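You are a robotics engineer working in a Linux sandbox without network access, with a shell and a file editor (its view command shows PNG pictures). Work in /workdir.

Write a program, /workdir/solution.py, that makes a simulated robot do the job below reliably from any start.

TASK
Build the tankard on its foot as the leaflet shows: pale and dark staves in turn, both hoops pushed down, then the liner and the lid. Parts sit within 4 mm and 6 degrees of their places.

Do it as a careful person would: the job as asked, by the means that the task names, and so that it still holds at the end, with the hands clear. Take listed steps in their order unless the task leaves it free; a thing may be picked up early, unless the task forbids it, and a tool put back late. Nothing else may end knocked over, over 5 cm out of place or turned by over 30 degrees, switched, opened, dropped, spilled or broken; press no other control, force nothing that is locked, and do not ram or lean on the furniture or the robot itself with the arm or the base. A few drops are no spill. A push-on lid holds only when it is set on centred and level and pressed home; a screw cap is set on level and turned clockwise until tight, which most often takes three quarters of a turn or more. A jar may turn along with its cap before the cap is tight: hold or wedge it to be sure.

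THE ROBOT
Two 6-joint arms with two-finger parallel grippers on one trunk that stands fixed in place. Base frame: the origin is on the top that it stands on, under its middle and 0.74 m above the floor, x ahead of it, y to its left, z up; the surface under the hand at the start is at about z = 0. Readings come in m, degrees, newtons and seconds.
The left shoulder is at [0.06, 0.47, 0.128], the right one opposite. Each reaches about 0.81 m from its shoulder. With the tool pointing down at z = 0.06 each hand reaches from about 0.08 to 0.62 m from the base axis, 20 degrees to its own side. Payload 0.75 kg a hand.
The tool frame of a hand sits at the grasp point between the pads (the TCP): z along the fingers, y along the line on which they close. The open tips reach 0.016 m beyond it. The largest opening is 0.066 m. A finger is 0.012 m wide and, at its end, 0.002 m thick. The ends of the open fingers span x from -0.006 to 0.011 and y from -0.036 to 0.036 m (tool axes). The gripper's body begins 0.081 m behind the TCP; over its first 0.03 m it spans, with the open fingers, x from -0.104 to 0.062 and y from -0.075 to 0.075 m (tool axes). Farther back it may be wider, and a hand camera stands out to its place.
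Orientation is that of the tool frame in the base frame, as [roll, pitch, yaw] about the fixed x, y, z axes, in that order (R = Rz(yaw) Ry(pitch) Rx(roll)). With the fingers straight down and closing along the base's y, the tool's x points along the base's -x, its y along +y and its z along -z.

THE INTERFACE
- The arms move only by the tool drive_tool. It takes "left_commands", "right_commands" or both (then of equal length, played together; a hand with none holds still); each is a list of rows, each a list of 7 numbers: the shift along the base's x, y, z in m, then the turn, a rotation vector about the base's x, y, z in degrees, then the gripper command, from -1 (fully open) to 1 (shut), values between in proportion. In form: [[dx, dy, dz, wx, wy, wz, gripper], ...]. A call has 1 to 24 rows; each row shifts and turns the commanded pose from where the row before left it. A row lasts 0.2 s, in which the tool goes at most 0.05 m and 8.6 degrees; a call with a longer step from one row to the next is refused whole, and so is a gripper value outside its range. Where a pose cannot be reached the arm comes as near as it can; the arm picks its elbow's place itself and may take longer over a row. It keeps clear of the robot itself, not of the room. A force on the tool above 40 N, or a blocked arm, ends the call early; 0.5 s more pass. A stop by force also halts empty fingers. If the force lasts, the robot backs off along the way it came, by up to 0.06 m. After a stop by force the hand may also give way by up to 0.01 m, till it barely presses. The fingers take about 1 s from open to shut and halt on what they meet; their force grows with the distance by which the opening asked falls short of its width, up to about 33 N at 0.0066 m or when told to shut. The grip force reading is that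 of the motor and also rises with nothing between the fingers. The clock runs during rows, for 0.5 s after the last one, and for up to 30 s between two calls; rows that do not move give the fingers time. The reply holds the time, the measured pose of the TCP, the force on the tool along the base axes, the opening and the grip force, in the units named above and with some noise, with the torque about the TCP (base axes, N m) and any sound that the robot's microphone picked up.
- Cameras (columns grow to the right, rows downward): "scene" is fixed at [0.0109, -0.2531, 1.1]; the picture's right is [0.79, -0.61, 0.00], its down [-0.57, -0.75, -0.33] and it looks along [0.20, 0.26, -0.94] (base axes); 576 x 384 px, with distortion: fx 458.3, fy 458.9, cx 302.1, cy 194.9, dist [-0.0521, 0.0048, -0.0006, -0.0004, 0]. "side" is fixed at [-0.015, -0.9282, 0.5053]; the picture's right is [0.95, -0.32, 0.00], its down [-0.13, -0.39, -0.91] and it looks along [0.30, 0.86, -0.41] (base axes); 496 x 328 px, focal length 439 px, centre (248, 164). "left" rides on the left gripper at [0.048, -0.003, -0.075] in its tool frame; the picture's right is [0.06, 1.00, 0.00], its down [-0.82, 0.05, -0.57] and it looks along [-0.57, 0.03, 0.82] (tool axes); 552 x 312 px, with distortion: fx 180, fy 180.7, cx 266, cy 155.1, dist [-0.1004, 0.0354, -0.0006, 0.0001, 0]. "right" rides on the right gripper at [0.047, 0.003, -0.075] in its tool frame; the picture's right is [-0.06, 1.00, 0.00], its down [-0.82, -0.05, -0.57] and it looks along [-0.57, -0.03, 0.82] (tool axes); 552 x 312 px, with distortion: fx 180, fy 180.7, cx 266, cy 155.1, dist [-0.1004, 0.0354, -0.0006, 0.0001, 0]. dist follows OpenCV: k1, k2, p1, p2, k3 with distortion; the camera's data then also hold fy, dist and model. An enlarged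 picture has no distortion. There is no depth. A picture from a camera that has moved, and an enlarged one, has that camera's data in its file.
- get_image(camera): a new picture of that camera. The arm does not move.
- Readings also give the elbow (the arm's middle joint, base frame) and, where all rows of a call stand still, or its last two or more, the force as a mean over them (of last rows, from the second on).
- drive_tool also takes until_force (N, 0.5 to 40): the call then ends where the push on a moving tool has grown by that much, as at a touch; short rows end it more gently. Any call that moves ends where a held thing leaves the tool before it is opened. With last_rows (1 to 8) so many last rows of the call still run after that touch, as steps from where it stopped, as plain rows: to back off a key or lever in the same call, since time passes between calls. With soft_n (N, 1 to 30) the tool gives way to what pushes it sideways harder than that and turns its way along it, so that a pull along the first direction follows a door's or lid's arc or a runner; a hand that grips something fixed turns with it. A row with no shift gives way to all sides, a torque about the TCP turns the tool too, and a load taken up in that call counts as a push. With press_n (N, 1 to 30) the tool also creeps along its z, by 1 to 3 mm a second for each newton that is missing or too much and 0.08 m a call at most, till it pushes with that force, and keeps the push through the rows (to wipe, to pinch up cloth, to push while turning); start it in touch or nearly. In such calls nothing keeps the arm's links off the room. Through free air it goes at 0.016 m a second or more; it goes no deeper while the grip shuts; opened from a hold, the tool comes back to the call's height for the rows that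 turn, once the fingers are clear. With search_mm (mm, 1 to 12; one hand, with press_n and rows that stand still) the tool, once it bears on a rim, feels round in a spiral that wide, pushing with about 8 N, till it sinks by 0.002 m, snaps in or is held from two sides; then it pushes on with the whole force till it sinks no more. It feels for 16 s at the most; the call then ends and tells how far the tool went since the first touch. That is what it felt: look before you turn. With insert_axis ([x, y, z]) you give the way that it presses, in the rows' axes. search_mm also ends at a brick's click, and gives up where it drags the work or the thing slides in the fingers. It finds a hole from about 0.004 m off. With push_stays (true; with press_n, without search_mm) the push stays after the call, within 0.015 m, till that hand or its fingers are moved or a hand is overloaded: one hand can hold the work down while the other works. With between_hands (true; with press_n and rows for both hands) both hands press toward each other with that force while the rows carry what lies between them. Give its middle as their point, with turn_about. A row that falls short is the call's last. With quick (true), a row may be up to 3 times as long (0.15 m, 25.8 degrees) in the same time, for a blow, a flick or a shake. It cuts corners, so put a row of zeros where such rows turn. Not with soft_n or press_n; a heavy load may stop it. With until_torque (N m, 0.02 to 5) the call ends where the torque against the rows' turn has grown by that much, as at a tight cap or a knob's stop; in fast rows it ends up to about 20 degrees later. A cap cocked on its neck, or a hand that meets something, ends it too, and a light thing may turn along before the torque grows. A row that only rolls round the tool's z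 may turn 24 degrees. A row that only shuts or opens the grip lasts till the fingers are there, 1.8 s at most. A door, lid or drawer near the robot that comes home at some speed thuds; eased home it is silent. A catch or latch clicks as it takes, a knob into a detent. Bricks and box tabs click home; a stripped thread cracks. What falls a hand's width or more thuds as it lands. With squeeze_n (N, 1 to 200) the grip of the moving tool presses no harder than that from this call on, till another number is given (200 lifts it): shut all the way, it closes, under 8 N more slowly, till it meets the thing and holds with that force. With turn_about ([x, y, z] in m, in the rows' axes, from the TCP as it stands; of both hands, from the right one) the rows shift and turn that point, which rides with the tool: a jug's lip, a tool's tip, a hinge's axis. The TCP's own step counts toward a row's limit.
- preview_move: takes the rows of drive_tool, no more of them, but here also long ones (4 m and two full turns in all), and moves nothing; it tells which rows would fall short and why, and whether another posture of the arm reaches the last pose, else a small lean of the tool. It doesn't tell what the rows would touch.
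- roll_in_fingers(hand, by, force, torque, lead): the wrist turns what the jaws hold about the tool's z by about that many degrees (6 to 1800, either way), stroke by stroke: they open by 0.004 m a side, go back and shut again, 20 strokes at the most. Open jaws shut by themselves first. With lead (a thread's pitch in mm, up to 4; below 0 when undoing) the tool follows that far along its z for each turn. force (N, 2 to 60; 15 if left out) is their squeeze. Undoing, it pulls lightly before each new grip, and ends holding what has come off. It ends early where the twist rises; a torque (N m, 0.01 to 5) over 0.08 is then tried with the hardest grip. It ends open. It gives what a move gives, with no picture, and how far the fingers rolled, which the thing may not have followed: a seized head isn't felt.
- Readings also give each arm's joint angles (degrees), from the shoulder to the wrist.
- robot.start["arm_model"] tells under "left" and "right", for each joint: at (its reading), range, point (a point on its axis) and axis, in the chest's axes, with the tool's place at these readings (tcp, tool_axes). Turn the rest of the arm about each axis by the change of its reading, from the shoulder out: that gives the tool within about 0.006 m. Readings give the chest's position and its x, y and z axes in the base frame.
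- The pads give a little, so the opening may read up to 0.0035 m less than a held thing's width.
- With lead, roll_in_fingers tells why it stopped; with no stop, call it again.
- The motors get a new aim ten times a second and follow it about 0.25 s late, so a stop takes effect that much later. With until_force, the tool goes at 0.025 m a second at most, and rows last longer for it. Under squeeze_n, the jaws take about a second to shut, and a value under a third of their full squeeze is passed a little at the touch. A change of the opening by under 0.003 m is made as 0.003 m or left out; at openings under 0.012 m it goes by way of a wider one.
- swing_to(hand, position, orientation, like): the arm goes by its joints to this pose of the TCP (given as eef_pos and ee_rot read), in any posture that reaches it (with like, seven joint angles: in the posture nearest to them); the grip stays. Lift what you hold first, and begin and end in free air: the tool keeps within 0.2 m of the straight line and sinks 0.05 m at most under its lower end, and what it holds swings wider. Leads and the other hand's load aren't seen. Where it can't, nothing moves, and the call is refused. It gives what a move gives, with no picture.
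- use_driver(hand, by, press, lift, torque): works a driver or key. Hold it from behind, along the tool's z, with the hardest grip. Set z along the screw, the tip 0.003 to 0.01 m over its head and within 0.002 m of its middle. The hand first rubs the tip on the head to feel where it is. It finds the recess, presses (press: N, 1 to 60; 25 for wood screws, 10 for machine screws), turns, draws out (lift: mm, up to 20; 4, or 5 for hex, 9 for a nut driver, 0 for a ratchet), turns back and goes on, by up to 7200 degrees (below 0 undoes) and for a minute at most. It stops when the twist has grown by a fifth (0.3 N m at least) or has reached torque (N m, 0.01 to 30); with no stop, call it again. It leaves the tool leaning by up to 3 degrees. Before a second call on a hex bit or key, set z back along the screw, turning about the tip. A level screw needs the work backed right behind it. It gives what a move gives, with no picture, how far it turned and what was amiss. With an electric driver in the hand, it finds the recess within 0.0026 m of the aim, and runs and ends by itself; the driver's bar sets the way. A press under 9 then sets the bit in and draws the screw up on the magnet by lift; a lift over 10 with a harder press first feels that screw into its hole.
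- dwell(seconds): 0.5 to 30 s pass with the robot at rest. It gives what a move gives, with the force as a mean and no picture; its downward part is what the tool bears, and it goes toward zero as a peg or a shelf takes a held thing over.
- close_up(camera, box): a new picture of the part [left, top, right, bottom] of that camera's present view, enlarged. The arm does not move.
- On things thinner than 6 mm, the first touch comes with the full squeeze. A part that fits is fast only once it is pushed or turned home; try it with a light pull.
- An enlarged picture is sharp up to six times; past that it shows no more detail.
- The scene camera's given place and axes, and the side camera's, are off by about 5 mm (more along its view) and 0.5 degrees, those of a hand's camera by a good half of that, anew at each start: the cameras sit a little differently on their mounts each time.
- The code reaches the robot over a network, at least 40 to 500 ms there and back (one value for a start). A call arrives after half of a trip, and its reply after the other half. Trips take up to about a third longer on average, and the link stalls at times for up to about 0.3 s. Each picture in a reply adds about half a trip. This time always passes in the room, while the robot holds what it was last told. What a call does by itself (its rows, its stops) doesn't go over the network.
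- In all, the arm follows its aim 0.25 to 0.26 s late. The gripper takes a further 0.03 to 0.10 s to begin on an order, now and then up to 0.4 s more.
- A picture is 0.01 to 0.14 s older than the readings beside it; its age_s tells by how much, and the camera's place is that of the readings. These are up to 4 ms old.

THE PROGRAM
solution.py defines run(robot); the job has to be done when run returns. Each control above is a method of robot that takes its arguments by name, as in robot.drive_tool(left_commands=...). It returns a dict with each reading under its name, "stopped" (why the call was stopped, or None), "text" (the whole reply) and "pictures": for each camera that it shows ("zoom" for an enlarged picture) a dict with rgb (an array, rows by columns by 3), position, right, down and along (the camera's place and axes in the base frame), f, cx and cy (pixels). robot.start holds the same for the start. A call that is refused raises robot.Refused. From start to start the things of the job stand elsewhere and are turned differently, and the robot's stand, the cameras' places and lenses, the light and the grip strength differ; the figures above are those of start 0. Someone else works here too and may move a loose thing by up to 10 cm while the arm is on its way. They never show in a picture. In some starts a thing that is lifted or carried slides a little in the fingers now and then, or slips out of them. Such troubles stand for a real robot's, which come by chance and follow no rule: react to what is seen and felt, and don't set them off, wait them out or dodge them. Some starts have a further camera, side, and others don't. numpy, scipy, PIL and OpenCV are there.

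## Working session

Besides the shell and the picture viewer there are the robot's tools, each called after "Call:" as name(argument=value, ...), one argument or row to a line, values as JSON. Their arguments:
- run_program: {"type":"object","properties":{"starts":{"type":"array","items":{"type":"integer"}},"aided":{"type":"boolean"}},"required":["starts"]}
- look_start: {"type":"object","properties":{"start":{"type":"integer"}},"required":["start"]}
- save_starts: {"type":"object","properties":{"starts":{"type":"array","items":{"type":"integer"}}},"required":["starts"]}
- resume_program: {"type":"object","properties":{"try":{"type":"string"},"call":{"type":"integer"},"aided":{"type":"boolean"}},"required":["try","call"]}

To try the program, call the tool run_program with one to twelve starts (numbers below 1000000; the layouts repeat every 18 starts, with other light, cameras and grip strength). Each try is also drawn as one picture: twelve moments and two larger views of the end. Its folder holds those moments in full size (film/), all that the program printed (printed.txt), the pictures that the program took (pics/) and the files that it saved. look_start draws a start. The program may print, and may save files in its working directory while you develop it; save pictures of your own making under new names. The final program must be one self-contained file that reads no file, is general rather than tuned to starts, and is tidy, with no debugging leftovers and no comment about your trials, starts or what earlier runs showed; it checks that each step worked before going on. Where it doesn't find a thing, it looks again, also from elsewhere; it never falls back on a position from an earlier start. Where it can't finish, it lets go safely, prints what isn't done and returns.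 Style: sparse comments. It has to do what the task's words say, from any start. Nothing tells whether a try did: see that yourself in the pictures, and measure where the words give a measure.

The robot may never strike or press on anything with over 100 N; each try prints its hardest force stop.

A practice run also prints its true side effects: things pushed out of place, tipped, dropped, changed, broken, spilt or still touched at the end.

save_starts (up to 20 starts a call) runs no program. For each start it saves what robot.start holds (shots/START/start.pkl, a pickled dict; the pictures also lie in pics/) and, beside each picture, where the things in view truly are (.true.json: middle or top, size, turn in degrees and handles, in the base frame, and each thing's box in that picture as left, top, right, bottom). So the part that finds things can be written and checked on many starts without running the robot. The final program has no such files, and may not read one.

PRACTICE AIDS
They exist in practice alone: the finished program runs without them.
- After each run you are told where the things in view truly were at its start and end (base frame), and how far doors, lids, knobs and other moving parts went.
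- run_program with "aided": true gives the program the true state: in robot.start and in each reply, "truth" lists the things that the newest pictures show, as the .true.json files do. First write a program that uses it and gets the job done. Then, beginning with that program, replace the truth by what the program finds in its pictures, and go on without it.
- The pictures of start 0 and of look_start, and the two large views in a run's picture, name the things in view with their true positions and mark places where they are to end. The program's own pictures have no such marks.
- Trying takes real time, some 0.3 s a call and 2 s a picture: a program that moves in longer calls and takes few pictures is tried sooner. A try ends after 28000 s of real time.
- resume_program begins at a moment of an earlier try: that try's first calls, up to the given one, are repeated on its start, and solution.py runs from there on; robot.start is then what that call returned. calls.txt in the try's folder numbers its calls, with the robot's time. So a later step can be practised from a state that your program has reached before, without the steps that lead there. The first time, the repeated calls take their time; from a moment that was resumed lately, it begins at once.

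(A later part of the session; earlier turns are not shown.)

```bash
cd /workdir; wc -l src/*.py; cat src/d_arm.py
```

```text
  109 src/a_math.py
  214 src/b_vision.py
   97 src/c_jig.py
   54 src/c_parts.py
   86 src/c_shapes.py
   79 src/c_spot.py
   65 src/c_task.py
  374 src/d_arm.py
   96 src/e_bench.py
  263 src/f_job.py
  108 src/g_staves.py
  321 src/h_parts.py
 1866 total


# ---------------------------------------------------------------- the arms

JOINTS = [0, 1, 3, 4, 5, 6]
ROW_SHIFT, ROW_TURN = 0.04, rad(8)
SHOULDER = np.eye(6)[1]
RUN_UP = rad([0.35, 0.5, 0.9, 0.8, 0.9, 0.6])


class Arm:
    """One arm: its kinematics, its calibration against the jig and its moves."""

    def __init__(self, robot, side):
        self.robot, self.side, self.sign = robot, side, 1 if side == "left" else -1
        # The shape in the fingers, its pose in the tool's frame as this hand's camera and as both cameras
        # see it, where it was taken from and the opening at which it was gripped.
        self.load, self.sits, self.held, self.source, self.gripped = None, None, None, None, 0.0
        model = robot.start["arm_model"][side]
        point = np.array(model["point"]) + robot.start["chest position"]
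        self.shoulder = point[1]
        self.upper, self.fore = norm(point[3] - point[1]), norm(point[5] - point[3])
        self.hand = norm(np.array(model["tcp"]) + robot.start["chest position"] - point[5])
        self.crook = np.arccos((point[3] - point[1])[2] / self.upper) * np.sign(model["at"][1] + 11) - rad(model["at"][1])
        sense = np.sign(model["axis"][0][2])
        self.sense = np.array([sense, 1, 1, sense, 1, sense])
        self.limits = np.sort(rad(np.array(model["range"])[JOINTS]) * self.sense[:, None], 1)
        self.read(robot.start)
        self.lens = View(robot.start["pictures"][side])
        self.mount = inv(self.told) @ self.lens.told
        self.way = np.zeros(6)
        # How far the command must lead each joint for it to move up, or down.
        self.lead = rad([[0.16, -0.2, -0.03, 0.17, 0.22, 0.18], [-0.16, -2.2, -0.94, -0.15, -0.28, -0.18]])
        self.command, self.grip = self.forward(self.q - rad([0, 0.87, 0.38, 0, 0, 0])), -1.0
        # Calibration: joint offsets, sag, the camera's seat and the base's place.
        self.jig = np.eye(4)
        self.state = np.zeros(21)
        self.cov = np.diag(np.r_[rad([2, 2, 2.5, 3, 3, 3]), rad([0.3, 0.5, 1.0]), [0.003] * 3, rad([0.4] * 3),
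                                 [0.015, 0.015, 0.003], rad([0.4, 0.4, 1.5])] ** 2)
        self.fixed_at = None

    # -- kinematics

    def frames(self, q):
        base = rz(q[0])
        elbow = self.shoulder + base @ ry(q[1] + self.crook)[:, 2] * self.upper
        R = base @ ry(q[1] + q[2])
        wrist = elbow + R[:, 2] * self.fore
        R = R @ rz(q[3]) @ ry(q[4]) @ rz(q[5])
        return elbow, wrist, pose(wrist + R[:, 2] * self.hand, R)

    def forward(self, q):
        return self.frames(q)[2]

    def stretch(self, T):
        return norm(T[:3, 3] - T[:3, 2] * self.hand - self.shoulder)

    def inverse(self, T):
        w = T[:3, 3] - T[:3, 2] * self.hand - self.shoulder
        d, a, b = norm(w), self.upper, self.fore
        bend = np.arccos(np.clip((d * d - a * a - b * b) / (2 * a * b), -1, 1))
        upper = np.arctan2(np.hypot(w[0], w[1]), w[2]) - np.arctan2(b * np.sin(bend), a + b * np.cos(bend))
        base = np.arctan2(w[1], w[0])
        R = (rz(base) @ ry(upper + bend)).T @ T[:3, :3]
        return np.array([base, upper - self.crook, bend + self.crook, np.arctan2(R[1, 2], R[0, 2]),
                         np.arccos(np.clip(R[2, 2], -1, 1)), np.arctan2(R[2, 1], -R[2, 0])])

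    def refined(self, q, T, trust):
        """Joint readings that agree better with the reading T of the tool."""
        back, weight = inv(self.forward(q)), np.array([25, 25, 25, 1, 1, 1])
        J = np.stack([weight * twist_of(back @ self.forward(q + d)) / 1e-5 for d in np.eye(6) * 1e-5], 1)
        return q + np.linalg.solve(J.T @ J + trust * np.eye(6), J.T @ (weight * twist_of(back @ T)))

    def offsets(self, q, state):
        fore = q[1] + q[2]
        wrist = np.sin(fore) * np.cos(q[4]) + np.cos(fore) * np.sin(q[4]) * np.cos(q[3])
        return state[:6] + [0, state[6] * (np.sin(q[1] + self.crook) + 0.6 * np.sin(fore)),
                            state[7] * np.sin(fore), 0, state[8] * wrist, 0]

    def tool_at(self, q, state=None):
        state = self.state if state is None else state
        return twist(state[15:]) @ inv(self.jig) @ self.forward(q + self.offsets(q, state))

    def seat(self, state=None):
        return self.mount @ twist((self.state if state is None else state)[9:15])

    def tool(self):
        return self.tool_at(self.q)

    def camera(self):
        return self.tool() @ self.seat()

    def joints_for(self, T):
        """The readings at which the tool truly is at T, and how much room is left to the limits."""
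        own = self.jig @ inv(twist(self.state[15:])) @ T
        q = self.inverse(own)
        q = q - self.offsets(q - self.state[:6], self.state)
        span = self.upper + self.fore
        spare = min(span - 0.002 - self.stretch(own), span - 0.002 - self.stretch(self.forward(q)),
                    0.15 * (np.minimum(q - self.limits[:, 0], self.limits[:, 1] - q).min() - rad(2)),
                    0.15 * (q[4] - rad(12)), 0.15 * (q[2] - self.crook - rad(6)))
        return q, spare

    # -- calibration

    def linearised(self, measure):
        T = measure(self.state)
        return T, np.stack([twist_of(inv(T) @ measure(self.state + d)) / 1e-5 for d in np.eye(21) * 1e-5], 1)

    def learn(self, H, fit, floor):
        noise = np.linalg.inv(fit.info + np.eye(6)) + np.diag(floor ** 2)
        plain = np.linalg.solve(fit.info + np.eye(6), np.linalg.inv(fit.cov) @ fit.x)
        gain = self.cov @ H.T @ np.linalg.inv(H @ self.cov @ H.T + noise)
        self.state = self.state + gain @ plain
        self.cov = self.cov - gain @ H @ self.cov

    def seat_camera(self):
        """Finds how the camera sits on the open hand from the fingertips in its picture."""
        view = self.look()
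        T, H = self.linearised(lambda s: inv(self.seat(s)))
        spread = spread_of(0.003, 0.3)
        starts = [T @ pose(d) for d in itertools.product((-0.003, 0, 0.003), repeat=3)]
        fit = max((Fit([view], finger_edges, T, spread, (4, 3, 2), s) for s in starts), key=lambda f: f.count)
        if fit.share > 0.6:
            self.learn(H, fit, np.r_[[0.0002] * 3, [rad(0.1)] * 3])
        return fit.share > 0.6

    def locate(self, views, marks):
        """Corrects the calibration by the fixed edges, marks(eye), in pictures taken from the present pose."""
        first, rng = self.fixed_at is None, np.random.default_rng(0)
        if not first:
            drift = rad(0.03) + min(0.002 * np.abs(self.q - self.fixed_at).max(), rad(0.1))
            self.cov[:6, :6] += np.eye(6) * drift ** 2
        # The first correction is large, so it only serves as the starting point of a second one.
        for rough in (True, False) if first else (False,):
            T, H = self.linearised(lambda s: inv(self.tool_at(self.q, s) @ self.seat(s)))
            spread = H @ self.cov @ H.T
            fit, wide = Fit(views, marks, T, spread, (5, 3, 2, 1.5)), 1.5 * spread + spread_of(0.004, 0.7)
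            for _ in range(5 if rough else 1):
                for _, step in roam(lambda steps, _: jig_scores(views[0], T @ steps), wide, rng) if fit.share < 0.55 + 0.15 * rough else ():
                    other = Fit(views, marks, T, wide, (12, 8, 5, 3, 2), T @ step)
                    fit = other if other.count > 1.1 * fit.count else fit
            if fit.count < 45 or fit.share < 0.48 + 0.06 * rough:
                return None
            before = self.cov
            self.learn(H, fit, np.r_[[0.0001] * 3, [rad(0.05)] * 3])
            if rough:
                self.cov = before
        self.fixed_at = self.q
        return fit

    # -- pictures

    def view_of(self, picture):
        """A resting arm creeps, so each picture also renews its readings."""
        view = View(picture)
        self.q = self.refined(self.q, view.told @ inv(self.mount), 1e-4)
        return view

    def look(self):
        return self.view_of(self.robot.get_image(camera=self.side)["pictures"][self.side])

    def zoom(self, X, margin=6):
        """An enlarged picture round these points of the camera's frame."""
        uv = self.lens.pixels(X)
        half = ((np.ptp(uv, axis=0) / 2 + margin) / self.lens.size).max().clip(0.09, 0.49) * self.lens.size
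        middle = ((uv.min(0) + uv.max(0)) / 2).clip(half, self.lens.size - half)
        box = [int(v) for v in np.r_[middle - half, middle + half]]
        return self.view_of(self.robot.close_up(camera=self.side, box=box)["pictures"]["zoom"])

    def clear(self, X):
        """Which points of the camera's frame lie ahead of the fingers or between them."""
        x, y, z = np.moveaxis(X @ self.seat()[:3, :3].T, -1, 0)
        return (x > -0.52 * z) | (np.abs(y) < 5 * self.width * z)

    def solids(self, but=None):
        fingers = [solid(self.tool(), finger_corners(self.width, s)) for s in (1, -1)]
        return fingers + ([self.load.solid(self.tool() @ self.held)] if self.load not in (None, but) else [])

    def points(self):
        """Points on the hand and its load, in the tool's frame."""
        return np.vstack([hand_points(self.width)] + ([apply(self.held, self.load.points)] if self.load else []))

    # -- moves

    def read(self, reply):
        key = self.side + "_"
        self.told = pose(reply[key + "eef_pos"], Rotation.from_euler("xyz", reply[key + "ee_rot"], degrees=True).as_matrix())
        self.q = self.refined(rad(np.array(reply[key + "joint angles"])[JOINTS]) * self.sense, self.told, 1)
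        self.width = reply[key + "grip_width"]
        self.force = np.array(reply[key + "contact_force"])
        self.stopped = reply["stopped"]

    def aim(self):
        return self.inverse(self.command)

    def rows_to(self, T):
        shift, spin = T[:3, 3] - self.command[:3, 3], turn_of(T[:3, :3] @ self.command[:3, :3].T)
        n = max(1, int(np.ceil(max(norm(shift) / 0.048, norm(spin) / rad(8.4)))))
        self.command = T
        return [[*map(float, shift / n), *map(float, deg(spin) / n), self.grip]] * n

    def send(self, rows, **options):
        for i in range(0, len(rows), 24):
            self.read(self.robot.drive_tool(**{self.side + "_commands": rows[i:i + 24]}, **options))
            if self.stopped:
                self.command, self.way = self.told, np.zeros(6)
            if self.load and (self.width < 0.4 * self.gripped or "left the tool" in (self.stopped or "")):
                self.load = None
                raise Lost("it slipped out of the fingers")
            if self.stopped:
                return False
        return True

    def still(self, n=1):
        return [[0.0] * 6 + [self.grip]] * n

    def set_grip(self, width, wait=1, **options):
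        self.grip = float(np.clip(1 - 2 * width / OPEN, -1, 1))
        return self.send(self.still(wait), **options)

    def usual_lead(self, q, way):
        sag = SHOULDER * rad(0.2 if way[1] > 0 else 1.3) * (np.sin(q[1] + self.crook) - 0.52)
        return np.where(way > 0, self.lead[0], self.lead[1]) - sag

    def rows_along(self, path, gently):
        """Rows through joint readings, each joint's command leading it across its dead band.

        Going gently, the shoulder is given a row of its own to turn about, so that the tool does not dip.
        """
        rows, at, lead = [], self.q.copy(), self.aim() - self.q
        for q in path:
            go = np.abs(q - at) > rad([0.035, 0.05, 0.05, 0.08, 0.08, 0.15])
            way = np.where(go, np.sign(q - at), self.way)
            usual = self.usual_lead(q, way)
            lead = np.where(way != self.way, usual, np.where(go, np.clip(lead, usual - rad(0.5), usual + rad(0.5)), lead))
            if gently and (way != self.way)[1]:
                rows += self.rows_to(self.forward(at + lead))
            self.way, at = way, np.where(go, q, at)
            rows += self.rows_to(self.forward(at + lead))
        return rows

    def follow(self, path, gently=False, rest=1, free=True):
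        """Moves through joint readings. A move in free air also teaches how far the joints trail."""
        driven = np.ptp([self.q, *path], axis=0) > rad(0.2)
        if not self.send(self.rows_along(path, gently) + self.still(rest)):
            return False
        surprise = (self.aim() - self.q - self.usual_lead(self.q, self.way)).clip(-rad(0.7), rad(0.7))
        self.lead[(self.way <= 0) * 1, range(6)] += 0.08 * surprise * driven * free
        return True

    def sunk_to(self, q, point, z):
        """The readings at which the shoulder alone has brought this point of the tool to height z."""
        here, there = (apply(self.tool_at(q + d * SHOULDER), point)[2] for d in (0, 0.01))
        return q + SHOULDER * 0.01 * (z - here) / (there - here)

    def settle(self, T, point, above, back, tolerance, tries=7):
        """Stops above T so that the shoulder alone will bring this point of the tool down within tolerance.

        The joints stick in very small moves, so they come in with a run-up from back, as often as it takes.
        Tells by how much the point will miss.
        """
        target = apply(T, point)
        goal = self.sunk_to(self.joints_for(T)[0], point, target[2] + above)
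        points, hover = np.array([point, point, (0, 0, 0)]), self.tool_at(goal)
        run_up = self.joints_for(moved(hover, back))[0] - goal
        choices = [np.where(np.abs(run_up) < RUN_UP, RUN_UP * s, run_up) for s in itertools.product((1, -1), repeat=6)]
        run_up = min(choices, key=lambda d: norm(apply(self.tool_at(goal + d), points) - apply(hover, points) - back))
        bias, count, active = np.zeros(6), np.ones(6), np.ones(6, bool)
        for _ in range(tries):
            if not self.follow([np.where(active, goal + bias + s * run_up, self.q) for s in (1, 1, 0.5, 0)], gently=True):
                return np.inf
            miss = apply(self.tool_at(self.sunk_to(self.q, point, target[2])), point) - target
            ahead, aside = np.abs(miss @ rz(self.q[0])[:, :2]) > tolerance
            note('settle', miss @ rz(self.q[0]) * 1e3, (apply(self.tool(), point) - target)[2] * 1e3, deg(self.q - goal), active * 1)
            if not (ahead or aside):
                break
            ahead |= (apply(self.tool(), point) - target)[2] < above - 0.005
            count += active
            bias = bias + active * (goal - self.q).clip(-rad(1), rad(1)) / np.minimum(count, 3)
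            active = np.array([aside, ahead, ahead, aside, ahead, aside])
        return norm(miss)

    def sink(self, point, z):
        q = self.sunk_to(self.q, point, z)
        return self.follow(np.linspace(self.q, q, 2 + int(abs(q - self.q)[1] / rad(0.4)))[1:], gently=True, rest=2, free=False)

    def line(self, A, B, step=ROW_SHIFT):
        """Poses from A to B on a straight line, turning the way that the wrist allows."""
        qa, qb = self.joints_for(A)[0], self.joints_for(B)[0]
        R = B[:3, :3] @ A[:3, :3].T
        yaw = np.arctan2(R[1, 0] - R[0, 1], R[0, 0] + R[1, 1])
        wanted = (qb - qa)[0] - (qb - qa)[5]
        yaw = wanted + wrap(yaw - wanted)
        swing = turn_of(rz(-yaw) @ R)
        shift = B[:3, 3] - A[:3, 3]
        n = max(1, int(np.ceil(max(norm(shift) / step, np.hypot(yaw, norm(swing)) / ROW_TURN))))
        return [pose(A[:3, 3] + s * shift, rz(s * yaw) @ turn(s * swing) @ A[:3, :3]) for s in np.arange(1, n + 1) / n]

    def through(self, poses, step=ROW_SHIFT):
        out = [self.tool()]
        for T in poses:
            out += self.line(out[-1], T, step)
        return out[1:]

    def go(self, *poses, step=ROW_SHIFT, **options):
        path = [self.joints_for(T) for T in self.through(poses, step)]
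        if min(spare for _, spare in path) < -0.004:
            raise Trouble(f"the {self.side} arm cannot reach")
        return self.follow([q for q, _ in path], **options)

    def lift(self):
        self.go(raised(self.tool(), 0.034), step=0.01, gently=True)

    def tools_at(self, Q):
        """The tool's poses for many joint readings at once."""
        Q = Q + self.offsets(self.q, self.state)
        base = Rotation.from_euler("z", Q[:, :1])
        upper = base * Rotation.from_euler("y", Q[:, 1:2] + self.crook)
        fore = base * Rotation.from_euler("y", Q[:, 1:2] + Q[:, 2:3])
        M = np.tile(np.eye(4), (len(Q), 1, 1))
        M[:, :3, :3] = (fore * Rotation.from_euler("ZYZ", Q[:, 3:])).as_matrix()
        M[:, :3, 3] = self.shoulder + upper.apply(UP * self.upper) + fore.apply(UP * self.fore) + M[:, :3, 2] * self.hand
        return twist(self.state[15:]) @ inv(self.jig) @ M

    def route(self, goal, points, ground):
        """Joint readings from here to goal that keep these points of the tool above the ground."""
        s = np.linspace(0, 1, 31)[:, None]
        bumps = np.maximum(0, 1 - 3 * np.abs(s - [1 / 3, 2 / 3]))
        rng = np.random.default_rng(0)
        width = rad([6, 10, 14, 8, 14, 10])

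        def paths(X):
            Q = self.q + s * (goal - self.q) + bumps @ X
            low = np.minimum(self.limits[:, 0] + rad(3), np.minimum(self.q, goal))
            high = np.maximum(self.limits[:, 1] - rad(3), np.maximum(self.q, goal))
            low[[2, 4]] = np.minimum([self.crook + rad(15), rad(15)], np.minimum(self.q, goal)[[2, 4]])
            return Q.clip(low, high)

        def judge(X):
            Q = paths(X)
            M = self.tools_at(Q.reshape(-1, 6))
            depth = ground.depth(points @ M[:, :3, :3].transpose(0, 2, 1) + M[:, None, :3, 3]).max(1).reshape(len(X), -1)
            length = norm(np.diff(Q, axis=1), axis=2).sum(1)
            allowed = np.maximum(0, np.maximum(depth[:, :1] * (1 - 5 * s.T), depth[:, -1:] * (5 * s.T - 4)))
            over = np.maximum(0, depth - allowed)
            return length + 60 * over.sum(1) + 200 * over.max(1), over.max(1)

        best = np.zeros((1, 2, 6))
        for k in range(24):
            cost, over = judge(best)
            if over[0] < 0.001 and (k == 0 or k % 8 == 0):
                return paths(best[:1])[0]
            X = best[rng.integers(len(best), size=200)] + rng.normal(size=(200, 2, 6)) * width * 0.7 ** (k % 8)
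            X = np.concatenate([best, X])
            best = X[np.argsort(judge(X)[0])[:8]]
        if judge(best)[1][0] > 0.005:
            raise Trouble(f"there is no free way for the {self.side} arm")
        return paths(best[:1])[0]

    def travel(self, T, ground):
        """Goes to T round what stands about."""
        goal, spare = self.joints_for(T)
        if spare < -0.004:
            raise Trouble(f"the {self.side} arm cannot reach")
        Q = self.route(goal, self.points(), ground)
        M = self.tools_at(Q)
        if np.abs(Q - np.linspace(Q[0], Q[-1], len(Q))).max() > rad(20): note('DETOUR', self.side, deg(np.abs(Q - np.linspace(Q[0], Q[-1], len(Q))).max(0)), M[[0, -1], :3, 3].ravel() * 1e3)
        steps = np.maximum(np.abs(np.diff(Q, axis=0)).max(1) / rad(7), norm(np.diff(M[:, :3, 3], axis=0), axis=1) / ROW_SHIFT)
        time = np.r_[0, np.cumsum(steps + 1e-6)] / (0.7 if self.load else 1)
        ticks = np.linspace(0, time[-1], int(time[-1]) + 2)
        ticks = np.r_[ticks[1:-1], (ticks[-2] + 3 * ticks[-1]) / 4, ticks[-1]]
        if not self.follow(np.stack([np.interp(ticks, time, q) for q in Q.T], 1), rest=2):
            raise Trouble(f"the {self.side} arm was stopped on its way")
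```

```bash
cd /workdir; cat src/e_bench.py; cat mk.sh e11.py
```

```text
# --------------------------------------------------------------- the bench

class Ground:
    """Heights of what stands about, grown by a margin. Each block is (points round its outline, top)."""
    CELL, LOW, SIZE = 0.002, np.array([-0.6, -0.7]), (560, 700)
    SILL_X, SILL_Z = 0.29, 0.3

    def __init__(self, blocks, margin):
        self.heights = np.zeros(self.SIZE, np.float32)
        for outline, top in sorted(blocks, key=lambda block: block[1]):
            cells = np.round((np.asarray(outline)[:, :2] - self.LOW) / self.CELL).astype(np.int32)
            cv2.fillConvexPoly(self.heights, cv2.convexHull(cells[:, ::-1].copy()), float(top))
        # Beside a block the ground falls away steeply, so depth also tells how near its side a point is.
        self.near = [self.heights]
        for k in range(round(margin / self.CELL)):
            shape = cv2.MORPH_CROSS if k % 2 == 0 else cv2.MORPH_RECT
            self.near.append(cv2.dilate(self.near[-1], cv2.getStructuringElement(shape, (3, 3))))
        self.near, self.margin = np.stack(self.near, -1), margin

    def cells(self, P):
        return tuple(np.moveaxis(np.round((P[..., :2] - self.LOW) / self.CELL).clip(0, np.array(self.SIZE) - 1).astype(int), -1, 0))

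    def depth(self, P):
        """How far each point is inside the margin; more than the margin means a touch."""
        i, j = self.cells(P)
        z = P[..., 2]
        out = np.zeros(z.shape, np.float32)
        close = self.near[i, j, -1] + self.margin > z
        under = self.near[i[close], j[close]] - z[close][:, None]
        aside = self.CELL * np.arange(self.near.shape[-1])
        out[close] = self.margin - np.maximum(aside, -under).min(1) + 0.3 * np.maximum(under[:, 0], 0)
        return np.maximum(out, self.margin + np.minimum(P[..., 0] - self.SILL_X, z - self.SILL_Z))


def rectangle(x0, x1, y0, y1):
    return np.array([[x0, y0], [x1, y0], [x1, y1], [x0, y1]])


def disc(middle, r):
    return np.asarray(middle)[:2] + circle(r, 0, 16)[:, :2]


def posts(r, top):
    return np.vstack([circle(r, z, 16)[:, :3] for z in (0, top)])


class Bench:
    """What is known of the things on the bench."""

    def __init__(self, jig):
        self.jig = jig
        self.racked = {(side, k): rack_place(side, k) for side in (1, -1) for k in range(6)}
        self.standing, self.loose, self.fitted = {}, {}, {}
        self.sway = np.zeros(3)

    def things(self, but=()):
        staves = [(STAVE, T) for T in (*self.racked.values(), *self.standing.values())]
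        parts = [(PARTS[name].shape, T) for name, T in (*self.loose.items(), *self.fitted.items())]
        return [(shape, T) for shape, T in staves + parts if all(T is not other for other in but)]

    def solids(self, but=()):
        return [solid(pose(STAND), posts(STAND_RADIUS - 0.006, STAND_TOP))] + [shape.solid(T) for shape, T in self.things(but)]

    def ring(self, low):
        """The foot and the standing staves from some height up, as one shape."""
        def edges(eye):
            rows = np.vstack([foot_edges(eye)] + [placed(T, stave_edges(apply(inv(T), eye))) for T in self.standing.values()])
            rows = rows[rows[:, 2] > low]
            return rows[::len(rows) // 700 + 1]
        return SimpleNamespace(edges=edges, points=np.vstack([circle(0.046, z, 12)[:, :3] for z in (low, STAVE_TOP)]))

    def marks(self, solids):
        """The fixed edges that a camera can see past these further solids."""
        solids = solids + self.solids()

        def model(eye):
            edges = [placed(T, stave_edges(apply(inv(T), eye))[::3]) for T in self.racked.values()]
            return unhidden(np.vstack([jig_edges(eye)] + [e[e[:, 2] > BOSS_TOP] for e in edges]), eye, solids)
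        return model

    def ground(self, margin, but=(), more=()):
        base = inv(self.jig)
        blocks = [(disc([0, 0], FOOT_RADIUS), BOSS_TOP), (rectangle(-0.07, 0.07, -0.07, 0.07), PLATE_TOP),
                  (disc(STAND, STAND_RADIUS), STAND_TOP), (disc(base[:3, 3], 0.065), 1.2)]
        for side in (1, -1):
            mount = apply(base, [0.06, 0.47 * side, 0])
            blocks += [(rectangle(-0.14, 0.15, side * RACK_Y - 0.018, side * RACK_Y + 0.018), RACK_TOP),
                       (disc(mount, 0.11), 0.04), (disc(mount, 0.065), 0.2), (rectangle(-0.6, 0.5, side * 0.56, side * 0.7), 0.12)]
        # The leaflet leans back behind the jig; the next kit lies to the left.
        blocks += [(rectangle(0.155 + d, 0.5, -0.215, 0.215), 1.65 * (d + 0.02)) for d in np.arange(0, 0.17, 0.02)]
        blocks += [(rectangle(-0.13, 0.14, 0.39, 0.49), 0.031), (rectangle(-0.13, 0.14, 0.49, 0.7), 0.05),
                   (rectangle(0.14, 0.5, 0.47, 0.7), 0.3), (rectangle(0.37, 0.5, -0.7, 0.7), 0.5)]
        things = [apply(T, shape.points) for shape, T in self.things(but)]
        return Ground(blocks + [(points, points[:, 2].max()) for points in (*things, *more)], margin)
#!/bin/bash
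# dev build: src + experiment file + logging tail
cd /workdir; cat src/*.py $1 dev_tail.py > solution.py; python3 -c "import ast;ast.parse(open('solution.py').read())"

def main(robot):
    job=Job(robot) if 'BLOB' not in globals() else load_job(robot,BLOB)
    try:
        job.fit_parts() if job.bench else job.build()
    except (Trouble,robot.Refused) as e:
        note('TROUBLE',str(e)); print(e); tell('fail')
        for arm in job.arms.values(): keep('fail',arm.look(),cam=arm.camera())
    if job.bench: job.wind_up()
    tell('end'); print('not done:' if job.todo else 'done',*job.todo)
```

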